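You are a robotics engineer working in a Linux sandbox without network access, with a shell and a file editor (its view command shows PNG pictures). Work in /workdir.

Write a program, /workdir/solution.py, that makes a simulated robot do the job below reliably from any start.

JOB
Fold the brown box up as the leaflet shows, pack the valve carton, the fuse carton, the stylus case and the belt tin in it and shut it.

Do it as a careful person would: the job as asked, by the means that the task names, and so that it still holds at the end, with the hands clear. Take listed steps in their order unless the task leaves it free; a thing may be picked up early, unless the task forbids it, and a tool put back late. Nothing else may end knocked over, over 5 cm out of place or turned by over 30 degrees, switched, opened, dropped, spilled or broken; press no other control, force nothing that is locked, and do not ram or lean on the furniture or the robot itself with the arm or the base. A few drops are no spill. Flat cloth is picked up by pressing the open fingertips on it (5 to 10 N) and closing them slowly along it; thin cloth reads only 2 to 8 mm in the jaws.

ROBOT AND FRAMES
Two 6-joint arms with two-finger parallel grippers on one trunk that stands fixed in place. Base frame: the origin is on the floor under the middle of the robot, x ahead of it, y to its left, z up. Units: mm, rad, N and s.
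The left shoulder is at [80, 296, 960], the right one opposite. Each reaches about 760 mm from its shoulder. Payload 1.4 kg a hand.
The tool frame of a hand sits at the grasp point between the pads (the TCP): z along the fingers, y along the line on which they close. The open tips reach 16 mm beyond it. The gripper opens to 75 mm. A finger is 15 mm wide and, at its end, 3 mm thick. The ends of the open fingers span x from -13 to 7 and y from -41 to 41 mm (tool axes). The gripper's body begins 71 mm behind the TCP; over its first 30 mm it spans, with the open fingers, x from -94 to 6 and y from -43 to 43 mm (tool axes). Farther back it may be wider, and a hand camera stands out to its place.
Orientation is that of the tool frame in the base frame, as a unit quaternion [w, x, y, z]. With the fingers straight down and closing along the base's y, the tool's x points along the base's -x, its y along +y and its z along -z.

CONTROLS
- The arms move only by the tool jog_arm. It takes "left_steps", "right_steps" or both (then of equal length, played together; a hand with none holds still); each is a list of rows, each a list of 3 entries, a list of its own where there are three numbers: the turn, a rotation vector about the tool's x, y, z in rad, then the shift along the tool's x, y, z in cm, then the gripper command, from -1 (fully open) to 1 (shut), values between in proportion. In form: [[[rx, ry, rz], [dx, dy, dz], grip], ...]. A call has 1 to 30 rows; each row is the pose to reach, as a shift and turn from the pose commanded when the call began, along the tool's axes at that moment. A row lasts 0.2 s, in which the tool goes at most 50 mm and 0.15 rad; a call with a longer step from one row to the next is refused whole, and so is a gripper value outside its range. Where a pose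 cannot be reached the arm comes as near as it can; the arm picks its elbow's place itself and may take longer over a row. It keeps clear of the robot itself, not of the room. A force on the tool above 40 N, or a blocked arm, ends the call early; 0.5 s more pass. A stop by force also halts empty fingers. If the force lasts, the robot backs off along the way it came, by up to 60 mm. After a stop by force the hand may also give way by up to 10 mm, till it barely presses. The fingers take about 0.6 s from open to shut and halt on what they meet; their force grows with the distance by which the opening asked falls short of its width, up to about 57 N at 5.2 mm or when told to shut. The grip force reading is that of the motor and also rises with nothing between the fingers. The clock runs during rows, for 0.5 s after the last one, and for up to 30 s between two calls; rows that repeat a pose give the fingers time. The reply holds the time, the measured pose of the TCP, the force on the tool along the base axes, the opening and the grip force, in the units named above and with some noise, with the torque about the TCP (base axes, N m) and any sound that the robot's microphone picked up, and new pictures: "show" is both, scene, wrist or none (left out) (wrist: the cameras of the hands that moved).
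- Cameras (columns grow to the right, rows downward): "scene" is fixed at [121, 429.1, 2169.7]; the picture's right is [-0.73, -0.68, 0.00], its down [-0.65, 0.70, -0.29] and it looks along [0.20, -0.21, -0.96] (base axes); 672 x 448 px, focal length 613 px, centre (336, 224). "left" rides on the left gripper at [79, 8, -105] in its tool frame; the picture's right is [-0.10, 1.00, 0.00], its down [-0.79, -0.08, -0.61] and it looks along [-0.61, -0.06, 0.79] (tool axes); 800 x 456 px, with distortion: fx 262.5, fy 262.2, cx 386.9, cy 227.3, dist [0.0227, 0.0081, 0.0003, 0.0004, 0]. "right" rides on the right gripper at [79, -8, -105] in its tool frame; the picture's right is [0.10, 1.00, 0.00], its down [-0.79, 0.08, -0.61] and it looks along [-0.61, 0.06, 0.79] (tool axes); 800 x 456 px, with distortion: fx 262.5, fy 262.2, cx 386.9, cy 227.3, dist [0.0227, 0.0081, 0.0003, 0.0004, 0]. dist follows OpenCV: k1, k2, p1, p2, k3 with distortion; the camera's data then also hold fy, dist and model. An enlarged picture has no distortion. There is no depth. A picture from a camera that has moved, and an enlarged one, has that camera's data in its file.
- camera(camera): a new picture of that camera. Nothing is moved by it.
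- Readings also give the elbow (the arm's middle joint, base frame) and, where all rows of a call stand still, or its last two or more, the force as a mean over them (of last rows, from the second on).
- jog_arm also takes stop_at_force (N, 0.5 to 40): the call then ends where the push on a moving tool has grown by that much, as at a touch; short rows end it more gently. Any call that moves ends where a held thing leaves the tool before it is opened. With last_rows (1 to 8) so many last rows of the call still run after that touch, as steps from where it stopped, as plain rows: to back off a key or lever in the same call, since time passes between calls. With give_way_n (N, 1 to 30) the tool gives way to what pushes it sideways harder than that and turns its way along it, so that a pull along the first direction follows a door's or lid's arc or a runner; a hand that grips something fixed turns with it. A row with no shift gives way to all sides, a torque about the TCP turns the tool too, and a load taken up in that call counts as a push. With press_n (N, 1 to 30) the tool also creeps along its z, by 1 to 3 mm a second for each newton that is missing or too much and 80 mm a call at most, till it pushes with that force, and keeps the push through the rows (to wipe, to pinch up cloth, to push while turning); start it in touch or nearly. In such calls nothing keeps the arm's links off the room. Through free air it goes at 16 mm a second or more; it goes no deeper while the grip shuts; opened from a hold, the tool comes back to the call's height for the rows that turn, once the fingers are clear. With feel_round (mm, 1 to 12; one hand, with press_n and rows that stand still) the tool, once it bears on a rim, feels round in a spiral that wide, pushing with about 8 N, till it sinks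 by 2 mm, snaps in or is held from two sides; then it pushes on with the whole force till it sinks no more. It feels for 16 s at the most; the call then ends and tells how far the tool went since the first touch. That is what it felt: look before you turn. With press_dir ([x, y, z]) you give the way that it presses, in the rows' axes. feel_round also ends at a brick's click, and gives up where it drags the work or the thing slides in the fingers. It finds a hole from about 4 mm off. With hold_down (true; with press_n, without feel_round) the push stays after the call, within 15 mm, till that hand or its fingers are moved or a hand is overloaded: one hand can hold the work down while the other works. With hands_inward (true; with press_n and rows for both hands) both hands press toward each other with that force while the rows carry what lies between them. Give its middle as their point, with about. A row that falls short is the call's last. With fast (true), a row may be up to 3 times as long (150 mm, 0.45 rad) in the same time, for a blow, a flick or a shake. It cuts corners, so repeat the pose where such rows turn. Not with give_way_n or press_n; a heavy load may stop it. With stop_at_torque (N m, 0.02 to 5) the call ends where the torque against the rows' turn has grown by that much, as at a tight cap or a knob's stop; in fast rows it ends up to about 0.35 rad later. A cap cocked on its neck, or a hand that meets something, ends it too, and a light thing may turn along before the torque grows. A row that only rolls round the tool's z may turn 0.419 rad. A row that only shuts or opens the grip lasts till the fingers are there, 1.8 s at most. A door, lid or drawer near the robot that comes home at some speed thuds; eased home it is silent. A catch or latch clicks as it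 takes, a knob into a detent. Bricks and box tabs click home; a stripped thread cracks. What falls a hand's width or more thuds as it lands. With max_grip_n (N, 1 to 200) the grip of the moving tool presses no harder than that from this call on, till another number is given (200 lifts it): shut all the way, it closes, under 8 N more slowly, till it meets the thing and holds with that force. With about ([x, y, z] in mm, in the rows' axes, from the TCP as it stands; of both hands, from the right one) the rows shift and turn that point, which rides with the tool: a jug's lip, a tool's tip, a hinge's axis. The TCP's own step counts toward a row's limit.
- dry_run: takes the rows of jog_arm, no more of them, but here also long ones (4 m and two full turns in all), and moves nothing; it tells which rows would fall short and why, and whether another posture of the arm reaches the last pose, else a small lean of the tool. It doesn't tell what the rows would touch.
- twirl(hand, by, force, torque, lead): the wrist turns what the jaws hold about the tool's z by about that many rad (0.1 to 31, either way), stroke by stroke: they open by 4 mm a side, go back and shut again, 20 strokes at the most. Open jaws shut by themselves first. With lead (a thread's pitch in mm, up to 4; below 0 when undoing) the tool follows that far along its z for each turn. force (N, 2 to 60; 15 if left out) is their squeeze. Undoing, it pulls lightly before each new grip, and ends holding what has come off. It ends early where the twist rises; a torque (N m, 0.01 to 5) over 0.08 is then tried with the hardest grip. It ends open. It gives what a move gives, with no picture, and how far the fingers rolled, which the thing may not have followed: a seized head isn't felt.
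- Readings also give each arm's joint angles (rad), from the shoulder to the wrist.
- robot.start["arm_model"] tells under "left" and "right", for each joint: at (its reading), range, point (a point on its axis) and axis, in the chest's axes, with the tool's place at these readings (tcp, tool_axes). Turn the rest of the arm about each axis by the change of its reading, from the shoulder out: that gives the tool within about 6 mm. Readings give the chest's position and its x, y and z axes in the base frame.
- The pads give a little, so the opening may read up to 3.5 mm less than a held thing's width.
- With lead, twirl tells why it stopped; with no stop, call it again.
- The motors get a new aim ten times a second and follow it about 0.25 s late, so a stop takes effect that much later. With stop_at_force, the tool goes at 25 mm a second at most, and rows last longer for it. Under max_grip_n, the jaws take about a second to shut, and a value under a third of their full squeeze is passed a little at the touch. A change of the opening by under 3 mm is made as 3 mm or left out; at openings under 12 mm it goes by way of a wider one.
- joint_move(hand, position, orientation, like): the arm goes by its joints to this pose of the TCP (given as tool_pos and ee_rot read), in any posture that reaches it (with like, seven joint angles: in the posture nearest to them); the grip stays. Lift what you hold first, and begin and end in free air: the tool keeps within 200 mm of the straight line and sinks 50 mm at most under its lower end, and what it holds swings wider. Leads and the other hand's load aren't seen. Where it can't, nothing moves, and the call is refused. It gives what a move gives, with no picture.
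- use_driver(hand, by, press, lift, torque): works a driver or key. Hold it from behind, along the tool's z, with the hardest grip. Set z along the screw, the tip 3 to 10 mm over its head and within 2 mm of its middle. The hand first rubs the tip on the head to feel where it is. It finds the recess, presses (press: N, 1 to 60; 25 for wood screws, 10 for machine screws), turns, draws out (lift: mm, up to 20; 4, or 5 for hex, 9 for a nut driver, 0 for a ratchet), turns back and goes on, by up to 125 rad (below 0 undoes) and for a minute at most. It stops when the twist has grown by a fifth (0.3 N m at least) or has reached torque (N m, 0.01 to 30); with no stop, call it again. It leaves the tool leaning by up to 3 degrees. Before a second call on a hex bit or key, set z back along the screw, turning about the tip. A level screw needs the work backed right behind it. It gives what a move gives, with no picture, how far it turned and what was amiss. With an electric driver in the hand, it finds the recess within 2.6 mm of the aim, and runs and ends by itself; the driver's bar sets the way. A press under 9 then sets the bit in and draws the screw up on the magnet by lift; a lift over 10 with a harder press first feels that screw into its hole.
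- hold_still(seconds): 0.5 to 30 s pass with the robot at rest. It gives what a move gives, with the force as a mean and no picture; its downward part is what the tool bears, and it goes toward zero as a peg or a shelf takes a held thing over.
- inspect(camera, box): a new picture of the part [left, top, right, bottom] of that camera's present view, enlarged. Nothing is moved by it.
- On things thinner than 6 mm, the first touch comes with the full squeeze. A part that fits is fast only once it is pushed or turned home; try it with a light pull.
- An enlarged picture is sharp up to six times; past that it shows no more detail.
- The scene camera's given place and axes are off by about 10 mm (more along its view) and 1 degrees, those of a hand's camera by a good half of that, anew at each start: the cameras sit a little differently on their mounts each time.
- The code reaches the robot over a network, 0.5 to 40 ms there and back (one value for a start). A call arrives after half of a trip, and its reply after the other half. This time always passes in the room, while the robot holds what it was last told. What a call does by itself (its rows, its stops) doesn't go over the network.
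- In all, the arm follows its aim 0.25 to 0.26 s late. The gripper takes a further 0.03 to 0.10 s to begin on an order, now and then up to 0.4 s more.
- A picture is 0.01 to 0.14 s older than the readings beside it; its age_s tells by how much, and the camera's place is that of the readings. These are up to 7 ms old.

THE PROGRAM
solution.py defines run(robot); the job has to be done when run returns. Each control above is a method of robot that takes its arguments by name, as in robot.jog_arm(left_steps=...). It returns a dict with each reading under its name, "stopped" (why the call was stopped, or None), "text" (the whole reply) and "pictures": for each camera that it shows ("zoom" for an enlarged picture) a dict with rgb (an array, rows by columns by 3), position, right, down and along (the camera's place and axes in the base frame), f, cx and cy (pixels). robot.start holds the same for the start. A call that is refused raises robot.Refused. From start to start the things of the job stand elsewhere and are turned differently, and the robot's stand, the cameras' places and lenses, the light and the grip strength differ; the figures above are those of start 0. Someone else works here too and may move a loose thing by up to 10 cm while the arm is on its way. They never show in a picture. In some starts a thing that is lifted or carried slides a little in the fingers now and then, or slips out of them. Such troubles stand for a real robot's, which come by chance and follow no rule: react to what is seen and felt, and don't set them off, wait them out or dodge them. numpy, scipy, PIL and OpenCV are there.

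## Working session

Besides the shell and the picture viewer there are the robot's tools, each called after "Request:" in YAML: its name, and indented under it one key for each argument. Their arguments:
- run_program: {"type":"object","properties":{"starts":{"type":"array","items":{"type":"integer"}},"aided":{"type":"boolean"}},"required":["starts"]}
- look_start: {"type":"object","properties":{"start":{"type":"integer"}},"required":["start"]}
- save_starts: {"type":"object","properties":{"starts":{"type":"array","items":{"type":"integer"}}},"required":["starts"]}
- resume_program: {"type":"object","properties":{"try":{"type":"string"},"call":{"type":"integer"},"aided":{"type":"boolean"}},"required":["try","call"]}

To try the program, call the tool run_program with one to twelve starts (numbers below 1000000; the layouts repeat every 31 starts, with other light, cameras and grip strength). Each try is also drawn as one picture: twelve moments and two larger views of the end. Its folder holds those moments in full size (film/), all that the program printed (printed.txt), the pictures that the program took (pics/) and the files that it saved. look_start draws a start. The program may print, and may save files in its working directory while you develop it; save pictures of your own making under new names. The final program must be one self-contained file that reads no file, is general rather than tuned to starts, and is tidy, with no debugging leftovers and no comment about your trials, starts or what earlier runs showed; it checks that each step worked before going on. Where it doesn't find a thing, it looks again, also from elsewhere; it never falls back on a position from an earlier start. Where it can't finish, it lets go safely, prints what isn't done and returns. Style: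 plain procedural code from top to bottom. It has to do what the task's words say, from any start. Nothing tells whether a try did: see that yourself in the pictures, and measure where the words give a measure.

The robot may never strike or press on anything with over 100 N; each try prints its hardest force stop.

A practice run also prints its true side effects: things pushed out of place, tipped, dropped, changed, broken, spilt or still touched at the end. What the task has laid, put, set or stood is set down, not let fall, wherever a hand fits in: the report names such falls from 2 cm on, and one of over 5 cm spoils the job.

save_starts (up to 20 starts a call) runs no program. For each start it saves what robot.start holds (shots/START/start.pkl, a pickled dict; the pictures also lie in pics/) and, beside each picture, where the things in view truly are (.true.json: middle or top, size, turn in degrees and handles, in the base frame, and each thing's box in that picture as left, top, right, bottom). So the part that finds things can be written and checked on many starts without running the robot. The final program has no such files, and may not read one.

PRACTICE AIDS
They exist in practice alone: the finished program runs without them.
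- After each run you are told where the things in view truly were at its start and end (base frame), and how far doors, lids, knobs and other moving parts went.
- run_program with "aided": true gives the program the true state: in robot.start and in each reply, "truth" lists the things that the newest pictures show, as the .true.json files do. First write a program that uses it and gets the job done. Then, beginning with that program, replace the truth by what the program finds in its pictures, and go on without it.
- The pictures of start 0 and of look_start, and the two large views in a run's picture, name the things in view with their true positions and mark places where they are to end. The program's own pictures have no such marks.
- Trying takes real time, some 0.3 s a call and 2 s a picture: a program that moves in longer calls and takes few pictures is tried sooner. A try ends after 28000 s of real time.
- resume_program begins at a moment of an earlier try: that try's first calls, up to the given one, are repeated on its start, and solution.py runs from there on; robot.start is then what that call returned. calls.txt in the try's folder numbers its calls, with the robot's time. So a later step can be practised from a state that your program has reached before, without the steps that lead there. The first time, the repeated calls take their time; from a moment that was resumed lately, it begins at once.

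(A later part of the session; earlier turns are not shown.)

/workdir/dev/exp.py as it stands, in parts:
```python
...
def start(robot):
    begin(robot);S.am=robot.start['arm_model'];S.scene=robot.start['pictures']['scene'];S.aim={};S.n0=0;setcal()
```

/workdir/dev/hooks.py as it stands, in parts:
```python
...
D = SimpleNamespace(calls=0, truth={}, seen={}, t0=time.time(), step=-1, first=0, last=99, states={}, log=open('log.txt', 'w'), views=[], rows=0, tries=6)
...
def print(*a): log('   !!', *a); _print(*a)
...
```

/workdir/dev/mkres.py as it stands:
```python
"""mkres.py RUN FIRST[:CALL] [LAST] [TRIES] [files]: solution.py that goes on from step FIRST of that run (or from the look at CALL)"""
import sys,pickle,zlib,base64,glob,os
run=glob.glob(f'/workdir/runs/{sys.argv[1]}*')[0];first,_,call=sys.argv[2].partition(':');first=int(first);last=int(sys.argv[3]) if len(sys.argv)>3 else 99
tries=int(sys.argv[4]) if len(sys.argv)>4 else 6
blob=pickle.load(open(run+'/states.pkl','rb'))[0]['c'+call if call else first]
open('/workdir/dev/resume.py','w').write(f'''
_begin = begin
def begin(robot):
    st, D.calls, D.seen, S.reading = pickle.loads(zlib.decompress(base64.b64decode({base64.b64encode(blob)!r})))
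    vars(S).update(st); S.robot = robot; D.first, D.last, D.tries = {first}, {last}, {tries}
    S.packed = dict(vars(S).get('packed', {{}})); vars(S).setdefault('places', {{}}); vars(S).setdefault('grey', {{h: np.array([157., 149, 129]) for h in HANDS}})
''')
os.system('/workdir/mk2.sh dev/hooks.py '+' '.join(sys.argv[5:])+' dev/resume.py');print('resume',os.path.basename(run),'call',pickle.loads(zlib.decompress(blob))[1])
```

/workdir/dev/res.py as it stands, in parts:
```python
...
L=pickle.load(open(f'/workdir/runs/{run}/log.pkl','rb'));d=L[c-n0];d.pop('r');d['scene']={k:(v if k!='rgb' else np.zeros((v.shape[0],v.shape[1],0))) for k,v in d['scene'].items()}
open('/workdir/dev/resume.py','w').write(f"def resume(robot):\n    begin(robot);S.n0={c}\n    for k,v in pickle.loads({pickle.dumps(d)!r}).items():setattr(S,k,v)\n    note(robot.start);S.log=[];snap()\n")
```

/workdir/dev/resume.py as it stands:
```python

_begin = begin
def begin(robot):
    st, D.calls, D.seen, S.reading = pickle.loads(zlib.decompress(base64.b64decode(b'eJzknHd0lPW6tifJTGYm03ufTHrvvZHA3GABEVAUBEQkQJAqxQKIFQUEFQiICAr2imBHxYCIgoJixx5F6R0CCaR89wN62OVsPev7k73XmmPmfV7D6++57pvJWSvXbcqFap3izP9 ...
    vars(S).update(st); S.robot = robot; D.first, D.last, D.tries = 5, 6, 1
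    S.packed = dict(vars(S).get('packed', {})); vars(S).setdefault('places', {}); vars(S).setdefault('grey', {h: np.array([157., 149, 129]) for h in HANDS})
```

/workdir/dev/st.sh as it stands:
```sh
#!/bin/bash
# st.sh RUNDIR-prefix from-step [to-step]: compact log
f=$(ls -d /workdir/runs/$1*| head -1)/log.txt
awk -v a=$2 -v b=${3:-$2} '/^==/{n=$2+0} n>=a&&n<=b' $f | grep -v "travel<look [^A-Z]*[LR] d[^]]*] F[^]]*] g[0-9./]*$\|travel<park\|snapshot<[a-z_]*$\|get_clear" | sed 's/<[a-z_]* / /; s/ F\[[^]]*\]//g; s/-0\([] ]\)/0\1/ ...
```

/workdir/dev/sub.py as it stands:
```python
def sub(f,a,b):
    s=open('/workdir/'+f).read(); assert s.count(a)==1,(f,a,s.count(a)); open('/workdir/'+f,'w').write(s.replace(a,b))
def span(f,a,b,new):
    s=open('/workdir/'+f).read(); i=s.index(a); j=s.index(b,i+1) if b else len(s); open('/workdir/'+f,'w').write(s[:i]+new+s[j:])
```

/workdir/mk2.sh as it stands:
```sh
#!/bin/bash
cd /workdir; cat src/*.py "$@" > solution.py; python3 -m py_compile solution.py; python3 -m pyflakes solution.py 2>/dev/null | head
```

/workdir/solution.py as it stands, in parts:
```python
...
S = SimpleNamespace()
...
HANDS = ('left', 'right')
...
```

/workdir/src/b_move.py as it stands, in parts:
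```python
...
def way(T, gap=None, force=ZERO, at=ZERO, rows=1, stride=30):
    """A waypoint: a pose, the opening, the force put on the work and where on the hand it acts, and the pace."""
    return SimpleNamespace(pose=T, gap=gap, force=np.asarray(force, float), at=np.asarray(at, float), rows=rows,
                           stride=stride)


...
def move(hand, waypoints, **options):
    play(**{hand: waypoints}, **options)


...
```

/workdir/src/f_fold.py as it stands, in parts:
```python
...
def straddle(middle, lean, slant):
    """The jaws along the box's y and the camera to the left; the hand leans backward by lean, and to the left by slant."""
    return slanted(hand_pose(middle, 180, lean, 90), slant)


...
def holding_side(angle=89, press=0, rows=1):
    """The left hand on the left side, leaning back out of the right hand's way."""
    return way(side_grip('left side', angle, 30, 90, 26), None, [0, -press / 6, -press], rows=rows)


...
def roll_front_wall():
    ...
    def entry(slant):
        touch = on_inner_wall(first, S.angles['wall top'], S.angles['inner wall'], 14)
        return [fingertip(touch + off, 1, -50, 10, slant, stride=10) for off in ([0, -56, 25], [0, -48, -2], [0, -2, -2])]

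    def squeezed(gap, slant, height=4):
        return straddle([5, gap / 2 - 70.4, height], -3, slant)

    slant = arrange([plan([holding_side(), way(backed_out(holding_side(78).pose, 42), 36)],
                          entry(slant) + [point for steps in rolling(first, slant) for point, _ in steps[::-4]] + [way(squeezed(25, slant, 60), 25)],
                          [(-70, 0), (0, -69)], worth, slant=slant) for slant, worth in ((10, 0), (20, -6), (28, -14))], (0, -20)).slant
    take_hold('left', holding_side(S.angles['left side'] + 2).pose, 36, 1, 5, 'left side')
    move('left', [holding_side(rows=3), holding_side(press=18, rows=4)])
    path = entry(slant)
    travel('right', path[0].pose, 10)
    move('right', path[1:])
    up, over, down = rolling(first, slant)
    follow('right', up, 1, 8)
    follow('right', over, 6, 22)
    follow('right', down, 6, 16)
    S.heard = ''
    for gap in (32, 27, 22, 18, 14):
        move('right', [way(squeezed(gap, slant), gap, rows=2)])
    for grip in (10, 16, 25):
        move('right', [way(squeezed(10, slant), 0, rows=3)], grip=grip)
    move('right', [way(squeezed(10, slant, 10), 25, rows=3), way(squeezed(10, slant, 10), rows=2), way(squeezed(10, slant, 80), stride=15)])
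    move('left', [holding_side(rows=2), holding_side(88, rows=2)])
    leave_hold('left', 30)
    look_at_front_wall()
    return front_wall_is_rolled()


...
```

```bash
cd /workdir && cat src/c_box.py; cat dev/sub.py; ls runs | tail -20
```

```text
# ---------------------------------------------------------------- the box and how it is seen

HALF_CARD = 1.4


def mirrored(outline):
    return [(-x, y) for x, y in reversed(outline)]


def whole(half):
    return half + mirrored(half)


def panel_table():
    """For each panel: its parent, a point on its crease, the azimuth at which it lies from there, its outline."""
    panels = {
        'floor': (None, (0, 0), 0, whole([(96.5, -69), (96.5, 69)])),
        'front wall': ('floor', (0, -69), -90, whole([(97.6, -117), (97.6, -69)])),
        'wall top': ('front wall', (0, -117), -90, whole([(93.4, -124), (93.4, -117)])),
        'inner wall': ('wall top', (0, -124), -90,
                       whole([(35.6, -168), (37.5, -171), (68.3, -171), (70.3, -168), (90.5, -168), (93, -124)])),
        'back wall': ('floor', (0, 69), 90, whole([(96.7, 69), (96.7, 117)])),
        'lid': ('back wall', (0, 117), 90, whole([(92.8, 117), (92.8, 246)])),
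        'lid flap': ('lid', (0, 246), 90, whole([(87.9, 246), (76.3, 285.6)])),
    }
    side = [(96.5, -65.8), (144.5, -65.8), (144.5, 65.8), (96.5, 65.8)]
    back_ear = [(99.8, 65.8), (142.6, 65.8), (142.7, 100.8), (133, 120.6), (99.8, 120.6)]
    front_ear = [(99.6, -124.5), (132.3, -124.5), (142.2, -104.9), (142.3, -65.8), (99.6, -65.8)]
    wing = [(92.2, 122.7), (100.5, 124.8), (108.6, 130.1), (116.4, 138.7), (125, 151.4), (132.8, 167.2), (133, 223),
            (92.2, 239.2)]
    for name, sign in (('left', -1), ('right', 1)):
        flip = mirrored if sign < 0 else list
        panels[name + ' side'] = ('floor', (96.5 * sign, 0), 90 - 90 * sign, flip(side))
        panels[name + ' back ear'] = (name + ' side', (120 * sign, 65.8), 90, flip(back_ear))
        panels[name + ' front ear'] = (name + ' side', (120 * sign, -65.8), -90, flip(front_ear))
        panels[name + ' lid wing'] = ('lid', (92.2 * sign, 192), 90 - 90 * sign, flip(wing))
    return {name: SimpleNamespace(parent=parent, crease=np.r_[crease, HALF_CARD], out=out,
                                  axis=np.cross(heading(out), Z), outline=np.array(outline, float))
            for name, (parent, crease, out, outline) in panels.items()}


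PANELS = panel_table()
NAMES = list(PANELS)


def lineage(name):
    return [] if name == 'floor' else [name] + lineage(PANELS[name].parent)


def edge_table():
    """Points along all outlines of the flat blank, each with its panel, its way, and the crease that it lies on."""
    rows = []
    for index, (name, panel) in enumerate(PANELS.items()):
        creases = [name] * (name != 'floor') + [other for other in NAMES if PANELS[other].parent == name]
        for a, b in zip(panel.outline, np.roll(panel.outline, -1, 0)):
            length = np.linalg.norm(b - a)
            count = int((length - 2) / 4.5) if length > 7.5 else 0
            for share in (np.arange(count) + 0.5) / max(count, 1):
                point, way = np.r_[a + share * (b - a), HALF_CARD], np.r_[(b - a) / length, 0]
                on = [other for other in creases if abs(way @ PANELS[other].axis) > 0.99
                      and abs((point - PANELS[other].crease) @ heading(PANELS[other].out)) < 1]
                rows.append((index, point, way, NAMES.index(on[0]) if on else 0))
    panel, point, way, crease = (np.array(column) for column in zip(*rows))
    return SimpleNamespace(panel=panel, point=point, way=way, crease=crease)


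def border_table():
    """For each panel, the lines that bound it as rows of (a, b, c), with a x + b y + c above 0 inside."""
    table = np.zeros((len(NAMES), 8, 3)) + [0, 0, 99]
    for index, panel in enumerate(PANELS.values()):
        hull = cv2.convexHull(panel.outline.astype('f4'))[:, 0].astype(float)
        inward = unit((np.roll(hull, -1, 0) - hull)[:, ::-1] * [-1, 1])
        table[index, :len(hull)] = np.c_[inward, -(inward * hull).sum(1)]
    return table


EDGES, BORDERS = edge_table(), border_table()
CARRIES = np.array([[name in lineage(other) for other in NAMES] for name in NAMES])


def panel_frames(angles):
    """Where each panel of the flat blank gets to at these crease angles, in the box frame."""
    frames = {'floor': np.eye(4)}
    for name in NAMES[1:]:
        panel = PANELS[name]
        frames[name] = frames[panel.parent] @ turn(panel.axis, angles[name], panel.crease)
    return np.array(list(frames.values()))


def rays_meet_card(frames, eye, points, own):
    """Whether the sight line to each point meets another panel before the point, and whether behind it."""
    R, place = frames[:, :3, :3], frames[:, :3, 3]
    start = np.einsum('pji,pj->pi', R, eye - place)
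    ray = (points - eye) @ R
    rise = np.where(abs(ray[..., 2]) < 1e-6, 1e-6, ray[..., 2])
    share = (HALF_CARD - start[:, None, 2]) / rise
    hit = start[:, None, :2] + share[..., None] * ray[..., :2]
    inside = (hit @ BORDERS[:, :, :2].transpose(0, 2, 1) + BORDERS[:, None, :, 2]).min(2)
    inside[own, np.arange(len(own))] = -99
    beyond = (share - 1) * abs(rise)
    return ((inside > -1) & (share > 0) & (beyond < -2)).any(0), ((inside > -2.5) & (beyond >= -2)).any(0)


def visible_edges(angles, eye, part=None):
    """The edge points that show from eye, in the box frame; clear tells those with no card behind them."""
    frames = panel_frames(angles)
    fold = np.array([90] + [angles[name] for name in NAMES[1:]])[EDGES.crease]
    pick = (fold > 25) & (CARRIES[NAMES.index(part)][EDGES.panel] if part else True)
    panel, on_crease, fold = EDGES.panel[pick], EDGES.crease[pick] > 0, fold[pick]
    R = frames[panel, :3, :3]
    point = np.einsum('nij,nj->ni', R, EDGES.point[pick]) + frames[panel, :3, 3]
    way, face = np.einsum('nij,nj->ni', R, EDGES.way[pick]), R[:, :, 2]
    outward, sight = np.cross(way, face), unit(eye - point)
    facing, cut_shows = (sight * face).sum(1), (sight * outward).sum(1) > 0
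    inner = on_crease & (facing > 0)
    layer = np.where(inner, 1, np.sign(facing) * np.where(cut_shows, -1, 1))
    away = outward * np.maximum(abs(facing), 0.05)[:, None] + face * (0.1 * layer)[:, None]
    point = point + HALF_CARD * (face * layer[:, None] - outward * (inner * np.minimum(fold / 90, 2))[:, None])
    hidden, backed = rays_meet_card(frames, eye, point, panel)
    keep = ~hidden & (point[:, 2] > -1)
    return SimpleNamespace(point=point[keep], way=way[keep], away=away[keep], panel=panel[keep], frames=frames,
                           clear=(~backed & ~inner)[keep], crease=on_crease[keep])


def project(view, points):
    """The pixels of points given in the camera's frame; points out of its field land outside the picture."""
    depth = np.maximum(points[..., 2], 1.0)
    x, y = np.clip(points[..., 0] / depth, -3, 3), np.clip(points[..., 1] / depth, -3, 3)
    k1, k2, p1, p2, k3 = view.dist
    r = np.minimum(x * x + y * y, 4)
    grow = 1 + r * (k1 + r * (k2 + r * k3))
    x, y = x * grow + 2 * p1 * x * y + p2 * (r + 2 * x * x), y * grow + p1 * (r + 2 * y * y) + 2 * p2 * x * y
    return np.stack([x, y], -1) * view.focal + view.centre


def lookup(image, pixels):
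    """The image's values at the nearest pixels, and 0 outside it."""
    column, row = np.rint(pixels[..., 0]).astype(int), np.rint(pixels[..., 1]).astype(int)
    inside = (column >= 0) & (column < image.shape[1]) & (row >= 0) & (row < image.shape[0])
    values = image[np.where(inside, row, 0), np.where(inside, column, 0)]
    return values * inside.reshape(inside.shape + (1,) * (image.ndim - 2))


def make_view(picture, hand, camera, hands):
    """A picture with its camera's true pose and the mask of where no hand is; hands holds their poses and gaps."""
    rgb = picture['rgb'].astype('f4')
    view = SimpleNamespace(rgb=rgb, hand=hand, pose=camera, dist=picture.get('dist', np.zeros(5)), slopes={},
                           focal=np.array([picture['f'], picture.get('fy', picture['f'])]),
                           centre=np.array([picture['cx'], picture['cy']]) - 0.5)
    view.shades = np.dstack([rgb[..., 0] - 1.15 * rgb[..., 2], rgb.mean(2)])
    covered = np.zeros(rgb.shape[:2], 'u1')
    for name, (T, gap) in hands.items():
        parts = hand_parts(gap)[:3 if name == hand else 5]
        for corners in parts:
            points = moved(inverse(camera) @ T, corners)
            if points[:, 2].max() > 30:
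                cv2.fillConvexPoly(covered, cv2.convexHull(np.rint(project(view, points)).astype('i4')), 1)
    covered[:2], covered[-2:], covered[:, :2], covered[:, -2:] = 1, 1, 1, 1
    view.room = cv2.distanceTransform(1 - covered, cv2.DIST_L2, 3)
    return view


def slopes(view, blur):
    """The gradients of brownness and of brightness, each against the brightness round it, and the free mask."""
    if blur not in view.slopes:
        soft = cv2.GaussianBlur(view.shades, (0, 0), blur)
        down, right = np.gradient(soft, axis=(0, 1))
        scale = 2.5 * blur / (soft[..., 1:] + 15)
        free = (view.room > 4 + blur)[..., None]
        view.slopes[blur] = (np.dstack([right * scale, down * scale]) * free).astype('f4')
    return view.slopes[blur]


def image_edges(view, seen, edges):
    """Pixels, unit normals and lengths of the edge points; seen is the box's pose in the camera, or several."""
    R, place = np.swapaxes(seen[..., :3, :3], -1, -2), seen[..., None, :3, 3]
    pixels = project(view, edges.point @ R + place)
    along = project(view, (edges.point + edges.way) @ R + place) - pixels
    normal = unit(along[..., ::-1] * [1, -1])
    outward = project(view, (edges.point + edges.away) @ R + place) - pixels
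    return pixels, normal * np.sign((normal * outward).sum(-1, keepdims=True)), np.linalg.norm(along, axis=-1)


def edge_score(view, seen, edges, blur):
    """How well the picture bears these edges out."""
    pixels, normal, length = image_edges(view, seen, edges)
    slope = lookup(slopes(view, blur), pixels)
    across = slope[..., :2] * normal[..., :1] + slope[..., 2:] * normal[..., 1:]
    along = slope[..., :2] * normal[..., 1:] - slope[..., 2:] * normal[..., :1]
    outline = np.tanh(-across[..., 0] / 0.25) - np.tanh(abs(along[..., 0]) / 0.25)
    shading = np.tanh(abs(across[..., 1]) / 0.2) - np.tanh(abs(along[..., 1]) / 0.2)
    score = np.where(edges.clear, 0.8 * outline + 0.3 * shading, np.where(edges.crease, 0.25, 0.6) * shading)
    return ((score - 0.15 * slope.any(-1)) * np.minimum(length, 1.0)).sum(-1)


def search_pose(view, box, angles, reach, swing, step):
    """The best pose on a grid round box, reach wide to all sides and turned by up to swing."""
    edges = visible_edges(angles, moved(inverse(box), view.pose[:3, 3]))
    sparse = slice(None, None, 3 if step > 5 else 2)
    edges = SimpleNamespace(**{key: value[sparse] for key, value in vars(edges).items()})
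    x, y, yaw = planar(box)
    far = np.linalg.norm(view.pose[:3, 3] - box[:3, 3])
    blur = float(np.clip(np.round(0.7 * step * view.focal[0] / far), 2, 6))
    dx, dy = np.mgrid[-reach:reach + 1:step, -reach:reach + 1:step].reshape(2, -1)
    best = (-np.inf, box)
    for twist in np.arange(-swing, swing + 0.1, step / 2):
        boxes = on_table(x + dx, y + dy, yaw + twist)
        score = edge_score(view, inverse(view.pose) @ boxes, edges, blur)
        if score.max() > best[0]:
            best = (score.max(), boxes[score.argmax()])
    return best[1]


def search_angle(view, box, angles, name, low, high):
    seen, eye = inverse(view.pose) @ box, moved(inverse(box), view.pose[:3, 3])
    tries = np.arange(low, high + 0.1, 2.5)
    scores = [edge_score(view, seen, visible_edges({**angles, name: angle}, eye, name), 1.5) for angle in tries]
    return tries[np.argmax(scores)]


def nearest_edges(view, pixels, normal, clear, radius):
    """For each pixel, how far along its normal the picture's edge lies, whether there is one, and whether it shows."""
    offsets = np.arange(-radius - 1, radius + 1.1, 0.5)
    grid = (pixels[:, None] + normal[:, None] * offsets[:, None]).astype('f4')
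    soft = cv2.GaussianBlur(view.shades, (0, 0), max(0.7, radius / 10))
    profile = cv2.remap(soft, grid[..., 0], grid[..., 1], cv2.INTER_LINEAR, borderMode=cv2.BORDER_REPLICATE)
    fall = (profile[:, :-2] - profile[:, 2:]) / (profile[..., 1].mean(1) + 15)[:, None, None] * max(1, radius / 8)
    strength = np.where(clear[:, None], fall[..., 0] + 0.25 * abs(fall[..., 1]), abs(fall[..., 1]))
    strength = strength * (lookup(view.room, grid)[:, 1:-1] > 3)
    offsets, rows = offsets[1:-1], np.arange(len(pixels))
    peak = np.clip((strength * (1 - 0.5 * (offsets / radius) ** 2)).argmax(1), 1, len(offsets) - 2)
    before, top, after = (strength[rows, peak + k] for k in (-1, 0, 1))
    offset = offsets[peak] + np.clip(0.25 * (before - after) / np.minimum(before - 2 * top + after, -1e-6), -0.5, 0.5)
    shows = lookup(view.room, pixels) > 6
    return offset, shows & (top > np.where(clear, 0.04, 0.025)) & (top >= np.maximum(before, after)), shows


def fit_box(view, box, angles, slack, pose_slack, radii):
    """Draws the box's pose and the angles named in slack to the picture's edges; the slacks say how far they may go."""
    names, angles, eye = list(slack), dict(angles), view.pose[:3, 3]
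    prior = 1 / np.r_[pose_slack, [slack[name] for name in names]] ** 2
    gone = np.zeros(len(prior))
    for radius in radii:
        seen = inverse(view.pose) @ box
        edges = visible_edges(angles, moved(inverse(box), eye))
        pixels, normal, length = image_edges(view, seen, edges)
        offset, found, shows = nearest_edges(view, pixels, normal, edges.clear, radius)
        motions = [np.broadcast_to(axis, edges.point.shape) for axis in (X, Y, Z)]
        motions += [np.cross(np.radians(axis), edges.point) for axis in (X, Y, Z)]
        for name in names:
            index, panel = NAMES.index(name), PANELS[name]
            frame = edges.frames[index]
            swing = np.cross(np.radians(frame[:3, :3] @ panel.axis), edges.point - moved(frame, panel.crease))
            motions.append(swing * CARRIES[index][edges.panel][:, None])
        nudged = project(view, moved(seen, edges.point + 0.01 * np.array(motions)))
        rates = ((nudged - pixels) * normal).sum(-1).T / 0.01
        trust = found * np.minimum(length, 1) * np.where(edges.clear, 1, np.where(edges.crease, 0.1, 0.3))
        change = np.zeros(len(prior))
        for scale in (radius, radius / 2, radius / 3, radius / 4):
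            weight = trust / (1 + ((offset - rates @ change) / scale) ** 2) ** 2 / max(1, radius / 4) ** 2
            known = rates.T @ (rates * weight[:, None])
            change = np.linalg.solve(known + np.diag(prior), rates.T @ (weight * offset) - prior * gone)
        gone += change
        box = box @ pose(spin(np.radians(change[3:6])), change[:3])
        for name, step in zip(names, change[6:]):
            angles[name] += step
    agrees, counts = found & (abs(offset - rates @ change) < 1.3), shows & edges.clear
    doubt = np.sqrt(np.diag(np.linalg.inv(known + np.diag(prior))))
    return SimpleNamespace(box=box, angles=angles, known=known[:6, :6], doubt=dict(zip(names, doubt[6:])),
                           place_doubt=doubt[[0, 1, 5]].max(), support=(agrees & counts).sum(),
                           match=(agrees & counts).sum() / max(counts.sum(), 1))


def sub(f,a,b):
    s=open('/workdir/'+f).read(); assert s.count(a)==1,(f,a,s.count(a)); open('/workdir/'+f,'w').write(s.replace(a,b))
def span(f,a,b,new):
    s=open('/workdir/'+f).read(); i=s.index(a); j=s.index(b,i+1) if b else len(s); open('/workdir/'+f,'w').write(s[:i]+new+s[j:])
073_start2
074_start2
075_start2
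076_start2
077_start2
078_start2
079_start2
080_start0
080_start12
080_start14
080_start3
081_start0
081_start14
081_start21
081_start23
081_start26
081_start3
081_start7
081_start9
082_start14
```

```bash
cd /workdir && cat > /tmp/e1.py <<'EOF'
exec(open('/workdir/dev/sub.py').read())
span('src/f_fold.py', "    for gap in (32, 27, 22, 18, 14):", "    move('left', [holding_side(rows=2), holding_side(88, rows=2)])",
"""    move('right', [way(squeezed(gap, slant), 0) for gap in (37, 30, 20, 10, 10)])
    move('right', [way(squeezed(10, slant, lean=1), rows=3)])
    move('right', [way(squeezed(10, slant, lean=5), rows=3)])
    move('right', [way(squeezed(10, slant, lean=5), rows=3)])
    move('right', [way(squeezed(10, slant, 6, 5), 25, rows=5)])
    move('right', [way(squeezed(10, slant, 10), rows=2), way(squeezed(10, slant, 80), stride=15)])
""")
sub('src/f_fold.py', """    def squeezed(gap, slant, height=4):
        return straddle([5, gap / 2 - 70.4, height], -3, slant)""", """    def squeezed(gap, slant, height=4, lean=-3):
        return straddle([5, gap / 2 - 70.4, height], lean, slant + max(0, 2 * lean))""")
EOF
python3 /tmp/e1.py && python3 dev/mkres.py 081_start14 5 5 1; dev/st.sh 082_start14 5 | tail -22
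```

```text
resume 081_start14 call 196
#234 follow R d[1 3 -6] g36 
#235 follow R d[0 3 -1] g37 
#236 follow R d[-1 4 1] g37.1/2
#237 roll_front_wall R d[-1 3 0] g30.8/6 brown[354 219 743 -8 1] IW55 FW88
#238 roll_front_wall R d[1 3 1] g25.2/10 IW63 STOP stopped in row 2 (right hand): the held thing left the tool; the commanded pose
#239 roll_front_wall R d[1 4 1] g26.0/3
#240 roll_front_wall R d[1 4 1] g22.8/11 IW74 WT89
#241 roll_front_wall R d[2 1 1] g17 brown[354 220 741 -8 0] IW107 WT70 STOP stopped in row 2 (right hand): the held thing left the
#242 roll_front_wall R d[2 1 1] g17 
#243 roll_front_wall R d[2 3 0] g13 
#244 roll_front_wall R d[2 4 1] g11.2/11
#245 roll_front_wall R d[2 4 1] g11.2/10
#246 roll_front_wall R d[2 4 1] g10.5/23
#247 roll_front_wall R d[3 -1 1] g25 
#248 roll_front_wall L d[-2 0 -1] g2.0/57 brown[351 219 742 -8 0]
#249 set_jaws L d[-1 0 0] g30 
#250 leave_hold L d[2 0 1] g30 
#252 anchor<park
   fit match 0.85 support 77 doubt 0.6 {}
   fit match 0.54 support 81 doubt 0.6 {'FW': (50, 3.2)}
   fit match 0.54 support 82 doubt 0.5 {'FW': (50, 4.8)}
   LOOK [351 217 -8] err [-1 -4 0] IW97/107 WT80/70
```

Request:
resume_program:
  try: "081_start14"
  call: 196
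  aided: true

```text
start 14: the program ran to its end; ended at 593 s after 52 calls; force stops 0; side effects: none; picture: runs/083_start14/film.png
truly, at the start (base frame, mm): brown box middle [387.0, 265.0, 741.0], turned -10.0 degrees; valve carton middle [322.0, -25.0, 762.0], turned -101.0 degrees; brown box inside top [387.0, 267.0, 743.0], turned -10.0 degrees; fuse carton middle [382.0, -69.0, 762.0], turned -116.0 degrees; stylus case middle [459.0, -56.0, 760.0], turned -95.0 degrees; belt tin middle [522.0, -106.0, 759.0], turned -107.0 degrees; brown box left side middle [268.0, 286.0, 741.0], turned to 0.0 degrees (shut 90.0, open 0.0); brown box left front ear middle [251.0, 193.0, 741.0], turned to -0.0 degrees (shut 90.0, open 0.0); brown box front wall middle [370.0, 173.0, 741.0], turned to -0.0 degrees (shut 90.0, open 0.0); brown box wall top middle [365.0, 146.0, 741.0], turned to -0.0 degrees (shut 90.0, open 0.0); brown box inner wall middle [361.0, 120.0, 741.0], turned to -0.0 degrees (shut 90.0, open 0.0); brown box left back ear middle [285.0, 378.0, 741.0], turned to 0.0 degrees (shut 90.0, open 0.0); brown box back wall middle [404.0, 357.0, 741.0], turned to -0.0 degrees (shut 90.0, open 0.0); putty tin middle [520.0, -275.0, 757.0], turned -100.0 degrees; brown box right side middle [506.0, 243.0, 741.0], turned to 0.0 degrees (shut 90.0, open 0.0); brown box right front ear middle [489.0, 150.0, 741.0], turned to -0.0 degrees (shut 90.0, open 0.0)
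truly, at the end (base frame, mm): brown box middle [350.0, 219.0, 741.0], turned -9.0 degrees; valve carton middle [322.0, -25.0, 762.0], turned -101.0 degrees; brown box inside top [350.0, 221.0, 743.0], turned -9.0 degrees; fuse carton middle [382.0, -69.0, 762.0], turned -116.0 degrees; stylus case middle [459.0, -56.0, 760.0], turned -95.0 degrees; belt tin middle [522.0, -106.0, 759.0], turned -107.0 degrees; brown box left back ear middle [291.0, 300.0, 766.0], turned to 77.7 degrees (shut 90.0, open 0.0); brown box left lid wing middle [269.0, 418.0, 742.0], turned to 1.2 degrees (shut 90.0, open 0.0); brown box left side middle [254.0, 233.0, 766.0], turned to 88.7 degrees (shut 90.0, open 0.0); brown box back wall middle [364.0, 311.0, 741.0], turned to 0.0 degrees (shut 90.0, open 0.0); brown box lid middle [377.0, 398.0, 742.0], turned to 0.0 degrees (shut 90.0, open 0.0); brown box right back ear middle [430.0, 279.0, 766.0], turned to 78.1 degrees (shut 90.0, open 0.0); brown box lid flap middle [390.0, 481.0, 742.0], turned to 0.0 degrees (shut 90.0, open 0.0); brown box left front ear middle [273.0, 164.0, 766.0], turned to 89.6 degrees (shut 90.0, open 0.0); brown box wall top middle [340.0, 154.0, 790.0], turned to 79.6 degrees (shut 90.0, open 0.0); brown box inner wall middle [341.0, 157.0, 767.0], turned to 99.4 degrees (shut 90.0, open 0.0)
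truly, parts that move: brown box left side turns from 90 (shut) to 0 (open) degrees: 0 at the start, 0 to 91.6 on the way, 88.7 at the end; brown box left front ear turns from 90 (shut) to 0 (open) degrees: -0 at the start, -0 to 108.3 on the way, 89.6 at the end; brown box front wall turns from 90 (shut) to 0 (open) degrees: -0 at the start, -0 to 91.3 on the way, 89.5 at the end; brown box wall top turns from 90 (shut) to 0 (open) degrees: -0 at the start, -0 to 97.5 on the way, 79.6 at the end; brown box inner wall turns from 90 (shut) to 0 (open) degrees: -0 at the start, -0 to 106.1 on the way, 99.4 at the end; brown box left back ear turns from 90 (shut) to 0 (open) degrees: 0 at the start, 0 to 77.9 on the way, 77.7 at the end; brown box back wall turns from 90 (shut) to 0 (open) degrees: -0 at the start, -0.6 to 1 on the way, 0 at the end; brown box right side turns from 90 (shut) to 0 (open) degrees: 0 at the start, 0 to 90 on the way, 88.7 at the end
5:51 real 141s cpu 13s
```

```bash
cd /workdir && dev/st.sh 083_start14 5 | tail -22; grep -n "roll_front" runs/083_start14/log.txt | tail -9 | cut -c1-170
```

```text
#228 follow R d[2 -1 -2] g50 WT96 IW20
#229 follow R d[2 3 1] g43 IW23
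#230 follow R d[1 2 -1] g36 WT98 IW29
#231 follow R d[0 3 -4] g36 IW39
#232 follow R d[0 3 -9] g36.7/2 IW47
#233 follow R d[-1 4 -8] g36.7/2
#234 follow R d[1 3 -1] g36.9/2
#235 follow R d[0 4 1] g36 
#236 roll_front_wall R d[2 2 2] g9.2/57 brown[353 218 743 -9 1] IW106 WT74
#237 roll_front_wall R d[0 2 2] g8.3/57 IW103 WT78
#238 roll_front_wall R d[0 2 6] g8.7/57 brown[352 218 747 -9 4] LS92
#239 roll_front_wall R d[0 2 6] g8.7/57
#240 roll_front_wall R d[0 -1 1] g24 brown[353 218 741 -9 0] IW100 LS89
#241 roll_front_wall R d[2 -2 0] g24 WT80
#242 roll_front_wall L d[-2 0 -1] g2.0/57 brown[350 219 742 -9 0]
#243 set_jaws L d[-2 1 0] g30 
#244 leave_hold L d[1 2 3] g30 
   fit match 0.85 support 74 doubt 0.6 {}
   fit match 0.53 support 79 doubt 0.6 {'FW': (54, 2.8)}
   fit match 0.53 support 80 doubt 0.6 {'FW': (50, 3.5)}
   LOOK [350 216 -8] err [0 -5 1]
   !! 5:51 real 141s cpu 13s
43:#235 follow<roll_front_wall R d[0 4 1] F[0 1 6] g36.9/1
44:#236 roll_front_wall R d[2 2 2] F[2 7 1] g9.2/57 brown[353 218 743 -9 1] IW106 WT74
45:#237 roll_front_wall R d[-0 2 2] F[-0 -4 1] g8.3/57 IW103 WT78
46:#238 roll_front_wall R d[-0 2 6] F[-1 -14 3] g8.7/57 brown[352 218 747 -9 4] LS92
47:#239 roll_front_wall R d[-0 2 6] F[2 -5 2] g8.7/57
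48:#240 roll_front_wall R d[0 -1 1] F[0 0 -0] g24.8/0 brown[353 218 741 -9 0] IW100 LS89
49:#241 roll_front_wall R d[2 -2 -0] F[-0 -1 -0] g24.8/0 WT80
50:#242 roll_front_wall L d[-2 0 -1] F[2 2 2] g2.0/57 brown[350 219 742 -9 0]
52:#244 leave_hold<roll_front_wall L d[1 2 3] F[-2 -2 -3] g30.1/0
```

```bash
cd /workdir && dev/st.sh 081_start9 5 | grep -v "^#[0-9]* \(travel\|anchor\|set_jaws\|take_hold\|leave_hold\)" | cut -c1-110
```

```text
== 5 roll the front wall over the ears
#194 slide_to L d[1 0 -1] g2.0/51 brown[404 168 742 -15 0] BW-0
   fit match 0.77 support 117 doubt 0.4 {}
   LOOK [409 163 -16] err [5 -6 -1]
   PLAN [409 163 -16] margin 21 worth -6 
#202 roll_front_wall L d[-1 -1 -3] g2.0/52 brown[407 167 741 -15 0] LS89 LF84
#204 roll_front_wall R d[1 0 -1] g10 
#205 follow R d[0 3 4] g16 FW47
#206 follow R d[0 0 0] g23 FW52 LF86
#207 follow R d[0 -2 -3] g30 FW58 RF77 RS72
#208 follow R d[-1 -3 -4] g36 FW68 RF81
#209 follow R d[0 -2 -3] g43 FW80 LF89 RF86
#210 follow R d[0 -1 -2] g50 FW90 RF91
#211 follow R d[-1 -1 -1] g50 WT10 IW6 LF91 RF93
#212 follow R d[-1 -3 0] g50 WT13 IW8 LF100
#213 follow R d[-1 -4 1] g50 WT18 IW10 LF110 RF96
#214 follow R d[-1 -1 0] g50 WT39 RF103
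#215 follow R d[-1 -1 0] g50 WT51 RF108 RS75
#216 follow R d[0 -1 0] g50 WT62 RF110 RS80
#217 follow R d[0 -2 0] g50 WT75 RS86
#218 follow R d[0 -2 4] g50 
#219 follow R d[0 -2 7] g50 WT76 LF108
#220 follow R d[0 -2 5] g50 WT84 LF106 RF104 RS89
#221 follow R d[-1 1 8] g50 WT73 IW6 LF90 RF93
#222 follow R d[-2 4 1] g50 WT86 IW9
#223 follow R d[-2 2 -1] g50 WT90 IW11
#224 follow R d[1 -2 -5] g50 WT96 IW25
#225 follow R d[2 3 0] g43.8/2 IW27 RF90
#226 follow R d[1 1 -2] g37 IW31
#227 follow R d[-1 -2 -5] g37 IW47
#228 follow R d[-2 1 -11] g37.2/2
#229 follow R d[-1 2 -7] g37.2/2
#230 follow R d[1 1 -1] g37 
#231 follow R d[0 2 2] g37.2/2
#232 roll_front_wall R d[0 0 2] g9.0/46 IW110 WT70
#233 roll_front_wall R d[0 1 2] g24 IW56 WT54 FW52 LF86 RF82 RS82
#234 roll_front_wall L d[-2 0 0] g2.0/51 brown[403 166 743 -16 1] LS87
   fit match 0.61 support 63 doubt 0.7 {}
   fit match 0.80 support 123 doubt 0.4 {'FW': (53, 1.0)}
   fit match 0.50 support 78 doubt 0.4 {'FW': (50, 9.9)}
   LOOK [409 161 -16] err [5 -7 0] LF78/81 RF78/82 IW59/56 WT45/54
   PLAN [409 161 -16] margin 20 worth 0 
#243 roll_front_wall L d[-1 -1 -3] g2.0/51 LS88 LF86
#245 roll_front_wall R d[0 0 0] g10 
#246 follow R d[0 3 4] g17 
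#247 follow R d[1 2 2] g23 
#248 follow R d[0 2 2] g30 
#249 follow R d[0 1 1] g37 
#250 follow R d[0 1 1] g43 
#251 follow R d[0 0 0] g50 
#252 follow R d[-3 10 7] g50 IW54 FW56 RF84
#253 follow R d[-2 6 2] g50 FW53 RF80 RS80
#254 follow R d[-2 1 0] g50 
#255 follow R d[-1 1 1] g50 
#256 follow R d[-1 2 4] g50 FW57 RF86
#257 follow R d[-1 4 5] g50 FW60 RF90
#258 follow R d[-1 8 6] g50 FW65 RF97
#259 follow R d[-1 11 8] g50 FW68 LF88 RF101
#260 follow R d[0 8 1] g50.4/2 IW62 WT56 FW66 RF97 RS89
#261 follow R d[-1 10 4] g50 
#262 follow R d[-2 8 -1] g50 FW72 LF95 RF103
#263 follow R d[-2 2 1] g50 WT54
#264 follow R d[1 6 5] g50 IW64 WT52 FW78 LF101 RF106 RS91
#265 follow R d[0 6 4] g50 RF105
#266 follow R d[1 6 4] g50 RF103
#267 follow R d[1 6 4] g50.4/2 RF97 RS89
#268 follow R d[0 8 8] g44.6/4 IW76 WT42 FW81 RF88 RS86
#269 follow R d[0 7 8] g44.4/4
#270 follow R d[0 7 7] g44.4/3
#271 follow R d[1 6 6] g44.2/3 LS90 LF100
#272 follow R d[0 4 2] g39.8/13 IW99 WT25 FW84
#273 follow R d[-2 1 9] g39.4/11 LF98
#274 follow R d[-5 -10 -20] g36 FW88 IW91 WT70 LF90 RS88
#275 follow R d[-4 -10 -15] g36 
#276 follow R d[-5 -9 -8] g36 
#277 follow R d[-4 -9 -2] g36 
#278 follow R d[-5 -8 1] g36 
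#279 roll_front_wall R d[-3 1 2] g8.8/51 brown[407 164 743 -16 1] FW90 IW108 WT72
#280 roll_front_wall R d[0 -1 -2] g25 brown[407 164 741 -16 0] WT75 LS88 IW104
#281 roll_front_wall L d[-3 -1 -1] g2.0/51 brown[401 165 742 -16 0]
   fit match 0.66 support 65 doubt 0.6 {}
   fit match 0.46 support 68 doubt 0.6 {'FW': (51, 2.9)}
   fit match 0.36 support 58 doubt 0.7 {'FW': (70, 3.0)}
   LOOK [405 160 -17] err [3 -7 -1] IW97/104 WT80/75
```

```bash
cd /workdir && cat > /tmp/e1.py <<'EOF'
exec(open('/workdir/dev/sub.py').read())
span('src/f_fold.py', "    move('right', [way(squeezed(10, slant, lean=1), rows=3)])", "    move('left', [holding_side(rows=2), holding_side(88, rows=2)])",
"""    for lean in (0, 4, 8, 8):
        move('right', [way(squeezed(10, slant, 6, lean), force=-14 * Z, rows=3)])
    move('right', [way(squeezed(10, slant, 8, 8), 25, rows=5)])
    move('right', [way(squeezed(10, slant, 12), rows=2), way(squeezed(10, slant, 80), stride=15)])
""")
sub('src/f_fold.py', "slant + max(0, 2 * lean))", "slant + max(0, lean))")
sub('src/f_fold.py', "for point, _ in steps[::-4]] + [way(squeezed(25, slant, 60), 25)],", "for point, _ in steps[::-4]]\n                          + [way(squeezed(25, slant, 60), 25), way(squeezed(10, slant, 8, 8), 25)],")
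EOF
python3 /tmp/e1.py && python3 dev/mkres.py 081_start9 5 6 1; sed -n 110,219p src/a_kin.py
```

```text
resume 081_start9 call 190
def planar(T):
    return np.array([T[0, 3], T[1, 3], atan2(T[1, 0], T[0, 0])])


def hand_pose(place, camera_side, lean=0.0, toward=0.0):
    """Fingers down at place, the camera at the azimuth camera_side, the hand leaning toward another azimuth."""
    R = turn(heading(toward + 90), lean) @ turn(Z, camera_side) @ turn(X, 180)
    return pose(R[:3, :3], place)


def slanted(T, slant):
    """The hand leaning toward its camera, the lower corner of the fingertips at the height of their former end."""
    return T @ turn(Y, -slant) @ shift([0, 0, -6 * abs(np.tan(np.radians(slant)))])


# ---------------------------------------------------------------- the arms

HANDS = ('left', 'right')
SIDE = {'left': 1, 'right': -1}
OTHER = {'left': 'right', 'right': 'left'}
SHOULDER = {hand: np.array([60, 300 * SIDE[hand], 960.4]) for hand in HANDS}
UPPER_ARM, FOREARM, FOREARM_BEND, WRIST_LINK = 263.9, 252.2, 0.240, 74.6
WRIST_TO_TIPS = np.array([43.9, 0, 182.0])
TCP_TO_TIPS = shift([0, 0, 16])
JOINTS = [0, 1, 3, 4, 5, 6]
LOWEST = np.array([-2.583, -1.536, 0.035, -1.536, 0.035, -2.059])
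HIGHEST = np.array([3.019, 2.059, 3.054, 1.536, 3.107, 2.059])
STIFFNESS = np.array([80, 80, 80, 18, 11, 11.0]) * 1000
FRICTION_LAG = np.radians([0.15, 0.42, 0.42, 0.42, 0.3, 0.22])


def linkage(hand, q):
    """The pose of the fingertips, and a point on the axis and the axis of each joint."""
    side = SIDE[hand]
    swing = spin(-side * q[0] * Z)
    shoulder = SHOULDER[hand] + 20 * swing[:, 0]
    elbow = shoulder + UPPER_ARM * swing @ spin(q[1] * Y)[:, 2]
    wrist = elbow + FOREARM * swing @ spin((q[1] + q[2] - FOREARM_BEND) * Y)[:, 2]
    pitched = swing @ spin((q[1] + q[2] + q[3]) * Y)
    knuckle = wrist + WRIST_LINK * pitched[:, 2]
    R = pitched @ spin(-side * (q[4] - np.pi / 2) * X) @ spin(-side * q[5] * Z)
    points = np.array([SHOULDER[hand], shoulder, elbow, wrist, knuckle, knuckle])
    axes = np.array([-side * Z, swing[:, 1], swing[:, 1], swing[:, 1], -side * pitched[:, 0], -side * R[:, 2]])
    return pose(R, knuckle + R @ WRIST_TO_TIPS), points, axes


def as_read(hand, q):
    return linkage(hand, q)[0]


def tips_at(hand, q, errors=None):
    """Where the fingertips truly are at these readings; errors holds the joints' offsets and a shift of the whole."""
    errors = S.errors[hand] if errors is None else errors
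    return shift(errors[6:9]) @ as_read(hand, q + np.radians(errors[:6]))


def jacobian(hand, q, at):
    """How a point on the hand moves with each joint, a row to a joint."""
    T, points, axes = linkage(hand, q + np.radians(S.errors[hand][:6]))
    return np.cross(axes, moved(T, at) - points)


def solve_arm(hand, T):
    """The joint angles that give a pose or an array of poses, and how far the elbow is stretched (1: straight)."""
    side, R = SIDE[hand], T[..., :3, :3]
    wx, wy, wz = np.moveaxis(T[..., :3, 3] - R @ WRIST_TO_TIPS - SHOULDER[hand], -1, 0)
    swing = np.arctan2(wy, wx)
    c, s = np.cos(swing)[..., None], np.sin(swing)[..., None]
    out, across, up = c * R[..., 0, :] + s * R[..., 1, :], c * R[..., 1, :] - s * R[..., 0, :], R[..., 2, :]
    pitch = np.arctan2(out[..., 2], up[..., 2]) % (2 * np.pi)
    tilt = -np.arcsin(np.clip(across[..., 2], -1, 1))
    ahead = np.cos(pitch) * out[..., 0] - np.sin(pitch) * up[..., 0]
    along = np.sin(pitch) * out[..., 0] + np.cos(pitch) * up[..., 0]
    roll = np.arctan2(np.cos(tilt) * across[..., 0] + np.sin(tilt) * along, ahead)
    far, high = np.hypot(wx, wy) - 20 - WRIST_LINK * np.sin(pitch), wz - WRIST_LINK * np.cos(pitch)
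    stretch = (far ** 2 + high ** 2 - UPPER_ARM ** 2 - FOREARM ** 2) / (2 * UPPER_ARM * FOREARM)
    bend = np.arccos(np.clip(stretch, -1, 1))
    lift = np.arctan2(far, high) - np.arctan2(FOREARM * np.sin(bend), UPPER_ARM + FOREARM * np.cos(bend))
    elbow = bend + FOREARM_BEND
    q = np.stack([-side * swing, lift, elbow, pitch - lift - elbow, np.pi / 2 - side * tilt, -side * roll], -1)
    return q, stretch


def joints_for(hand, T):
    """The readings at which the fingertips truly are at T, and the room left to the nearest limit (below 0: none)."""
    q, stretch = solve_arm(hand, shift(-S.errors[hand][6:9]) @ T)
    q = q - np.radians(S.errors[hand][:6])
    return q, np.minimum(np.minimum(q - LOWEST, HIGHEST - q).min(-1), 2 * (1 - stretch) - 0.06)


def finger_corners(gap, sign):
    """The hull of one finger in the hand's frame."""
    sections = [(0, -6, 2.3), (-26, -29, 7), (-46, -46, 17), (-70, -88, 32)]
    corners = [(x, sign * (gap / 2 + y), z) for z, back, thick in sections for x in (6, back) for y in (0, thick)]
    return np.array(corners, float)


def block(xs, ys, zs):
    return np.array([(x, y, z) for x in xs for y in ys for z in zs], float)


PALM = block((-95, 8), (-60, 60), (-84, -130))
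WRIST = block((-80, -8), (-36, 36), (-130, -260))
CAMERA = block((0, 100), (-28, 28), (-105, -150))


def hand_parts(gap):
    return [finger_corners(gap, 1), finger_corners(gap, -1), PALM, WRIST, CAMERA]
```

```bash
cd /workdir && cat > dev/mkres.py <<'EOF'
"""mkres.py RUN[@FIRST[:CALL]][,RUN...] FIRST[:CALL] [LAST] [TRIES] [files]: solution.py that goes on from step FIRST of those runs (or from the look at CALL)"""
import sys,pickle,zlib,base64,glob,os
last=int(sys.argv[3]) if len(sys.argv)>3 else 99
tries=int(sys.argv[4]) if len(sys.argv)>4 else 6
items=[]
for name in sys.argv[1].split(','):
    name,_,own=name.partition('@')
    run=sorted(glob.glob(f'/workdir/runs/{name}*'),key=len)[0];first,_,call=(own or sys.argv[2]).partition(':');first=int(first)
    blob=pickle.load(open(run+'/states.pkl','rb'))[0]['c'+call if call else first]
    st=pickle.loads(zlib.decompress(blob));items.append((first,base64.b64encode(blob)))
    print('resume',os.path.basename(run),'call',st[1])
open('/workdir/dev/resume.py','w').write(f'''
_begin = begin
def begin(robot):
    items = [(first, pickle.loads(zlib.decompress(base64.b64decode(blob)))) for first, blob in {items!r}]
    D.first, (st, D.calls, D.seen, S.reading) = min(items, key=lambda i: sum(np.abs(np.subtract(i[1][3][k], robot.start[k])).sum() for k in ('left_tool_pos', 'right_tool_pos', 'time')))
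    vars(S).update(st); S.robot = robot; D.last, D.tries = {last}, {tries}
    S.packed = dict(vars(S).get('packed', {{}})); vars(S).setdefault('places', {{}}); vars(S).setdefault('grey', {{h: np.array([157., 149, 129]) for h in HANDS}})
    for k, v in NEW_STATE.items(): vars(S).setdefault(k, v)
''')
os.system('/workdir/mk2.sh dev/hooks.py '+' '.join(sys.argv[5:])+' dev/resume.py')
EOF
echo "NEW_STATE = {}" >> dev/hooks.py; python3 dev/mkres.py 081_start9,081_start23 5 6 1
```

```text
resume 081_start9 call 190
resume 081_start23 call 173
```

Request:
resume_program:
  try: "081_start9"
  call: 190
  aided: true

```text
start 9: the program ran to its end; ended at 602 s after 58 calls; force stops 0; side effects: none; picture: runs/084_start9/film.png
truly, at the start (base frame, mm): brown box middle [482.0, 141.0, 741.0], turned -2.0 degrees; valve carton middle [364.0, -198.0, 762.0], turned -78.0 degrees; brown box inside top [482.0, 143.0, 743.0], turned -2.0 degrees; fuse carton middle [436.0, -216.0, 762.0], turned -93.0 degrees; stylus case middle [502.0, -175.0, 760.0], turned -72.0 degrees; belt tin middle [580.0, -197.0, 759.0], turned -84.0 degrees; brown box left side middle [362.0, 145.0, 741.0], turned to 0.0 degrees (shut 90.0, open 0.0); brown box left front ear middle [359.0, 50.0, 741.0], turned to -0.0 degrees (shut 90.0, open 0.0); brown box left back ear middle [365.0, 238.0, 741.0], turned to 0.0 degrees (shut 90.0, open 0.0); brown box front wall middle [479.0, 48.0, 741.0], turned to -0.0 degrees (shut 90.0, open 0.0); brown box wall top middle [478.0, 21.0, 741.0], turned to -0.0 degrees (shut 90.0, open 0.0); brown box inner wall middle [478.0, -6.0, 741.0], turned to -0.0 degrees (shut 90.0, open 0.0); brown box back wall middle [485.0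, 235.0, 741.0], turned to -0.0 degrees (shut 90.0, open 0.0); brown box left lid wing middle [378.0, 329.0, 741.0], turned to 0.0 degrees (shut 90.0, open 0.0); brown box lid middle [488.0, 323.0, 741.0], turned to -0.0 degrees (shut 90.0, open 0.0); brown box right side middle [603.0, 138.0, 741.0], turned to 0.0 degrees (shut 90.0, open 0.0)
truly, at the end (base frame, mm): brown box middle [402.0, 169.0, 742.0], turned -8.0 degrees; valve carton middle [364.0, -198.0, 762.0], turned -78.0 degrees; brown box inside top [402.0, 170.0, 743.0], turned -8.0 degrees; fuse carton middle [436.0, -216.0, 762.0], turned -93.0 degrees; stylus case middle [502.0, -175.0, 760.0], turned -72.0 degrees; belt tin middle [580.0, -197.0, 759.0], turned -84.0 degrees; brown box left lid wing middle [319.0, 366.0, 742.0], turned to 0.7 degrees (shut 90.0, open 0.0); brown box left back ear middle [342.0, 249.0, 766.0], turned to 77.7 degrees (shut 90.0, open 0.0); brown box left side middle [306.0, 182.0, 766.0], turned to 88.8 degrees (shut 90.0, open 0.0); brown box lid middle [427.0, 348.0, 742.0], turned to 0.0 degrees (shut 90.0, open 0.0); brown box lid flap middle [439.0, 431.0, 742.0], turned to -0.0 degrees (shut 90.0, open 0.0); brown box back wall middle [415.0, 261.0, 742.0], turned to -0.0 degrees (shut 90.0, open 0.0); brown box left front ear middle [326.0, 113.0, 766.0], turned to 89.6 degrees (shut 90.0, open 0.0); brown box right back ear middle [482.0, 230.0, 766.0], turned to 78.1 degrees (shut 90.0, open 0.0); brown box wall top middle [393.0, 103.0, 790.0], turned to 80.8 degrees (shut 90.0, open 0.0); order board middle [479.0, -197.0, 745.0], turned -84.0 degrees
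truly, parts that move: brown box left side turns from 90 (shut) to 0 (open) degrees: 0 at the start, 0 to 136.3 on the way, 88.8 at the end; brown box left front ear turns from 90 (shut) to 0 (open) degrees: -0 at the start, -2.1 to 140 on the way, 89.6 at the end; brown box left back ear turns from 90 (shut) to 0 (open) degrees: 0 at the start, -2.1 to 138.8 on the way, 77.7 at the end; brown box front wall turns from 90 (shut) to 0 (open) degrees: -0 at the start, -5.8 to 91.4 on the way, 89.5 at the end; brown box wall top turns from 90 (shut) to 0 (open) degrees: -0 at the start, -0.1 to 97.6 on the way, 80.8 at the end; brown box inner wall turns from 90 (shut) to 0 (open) degrees: -0 at the start, -0 to 108.3 on the way, 98.2 at the end; brown box back wall turns from 90 (shut) to 0 (open) degrees: -0 at the start, -0.7 to 2.1 on the way, -0 at the end; brown box left lid wing turns from 90 (shut) to 0 (open) degrees: 0 at the start, 0 to 0.8 on the way, 0.7 at the end
5:53 6:4 real 639s cpu 9s
```

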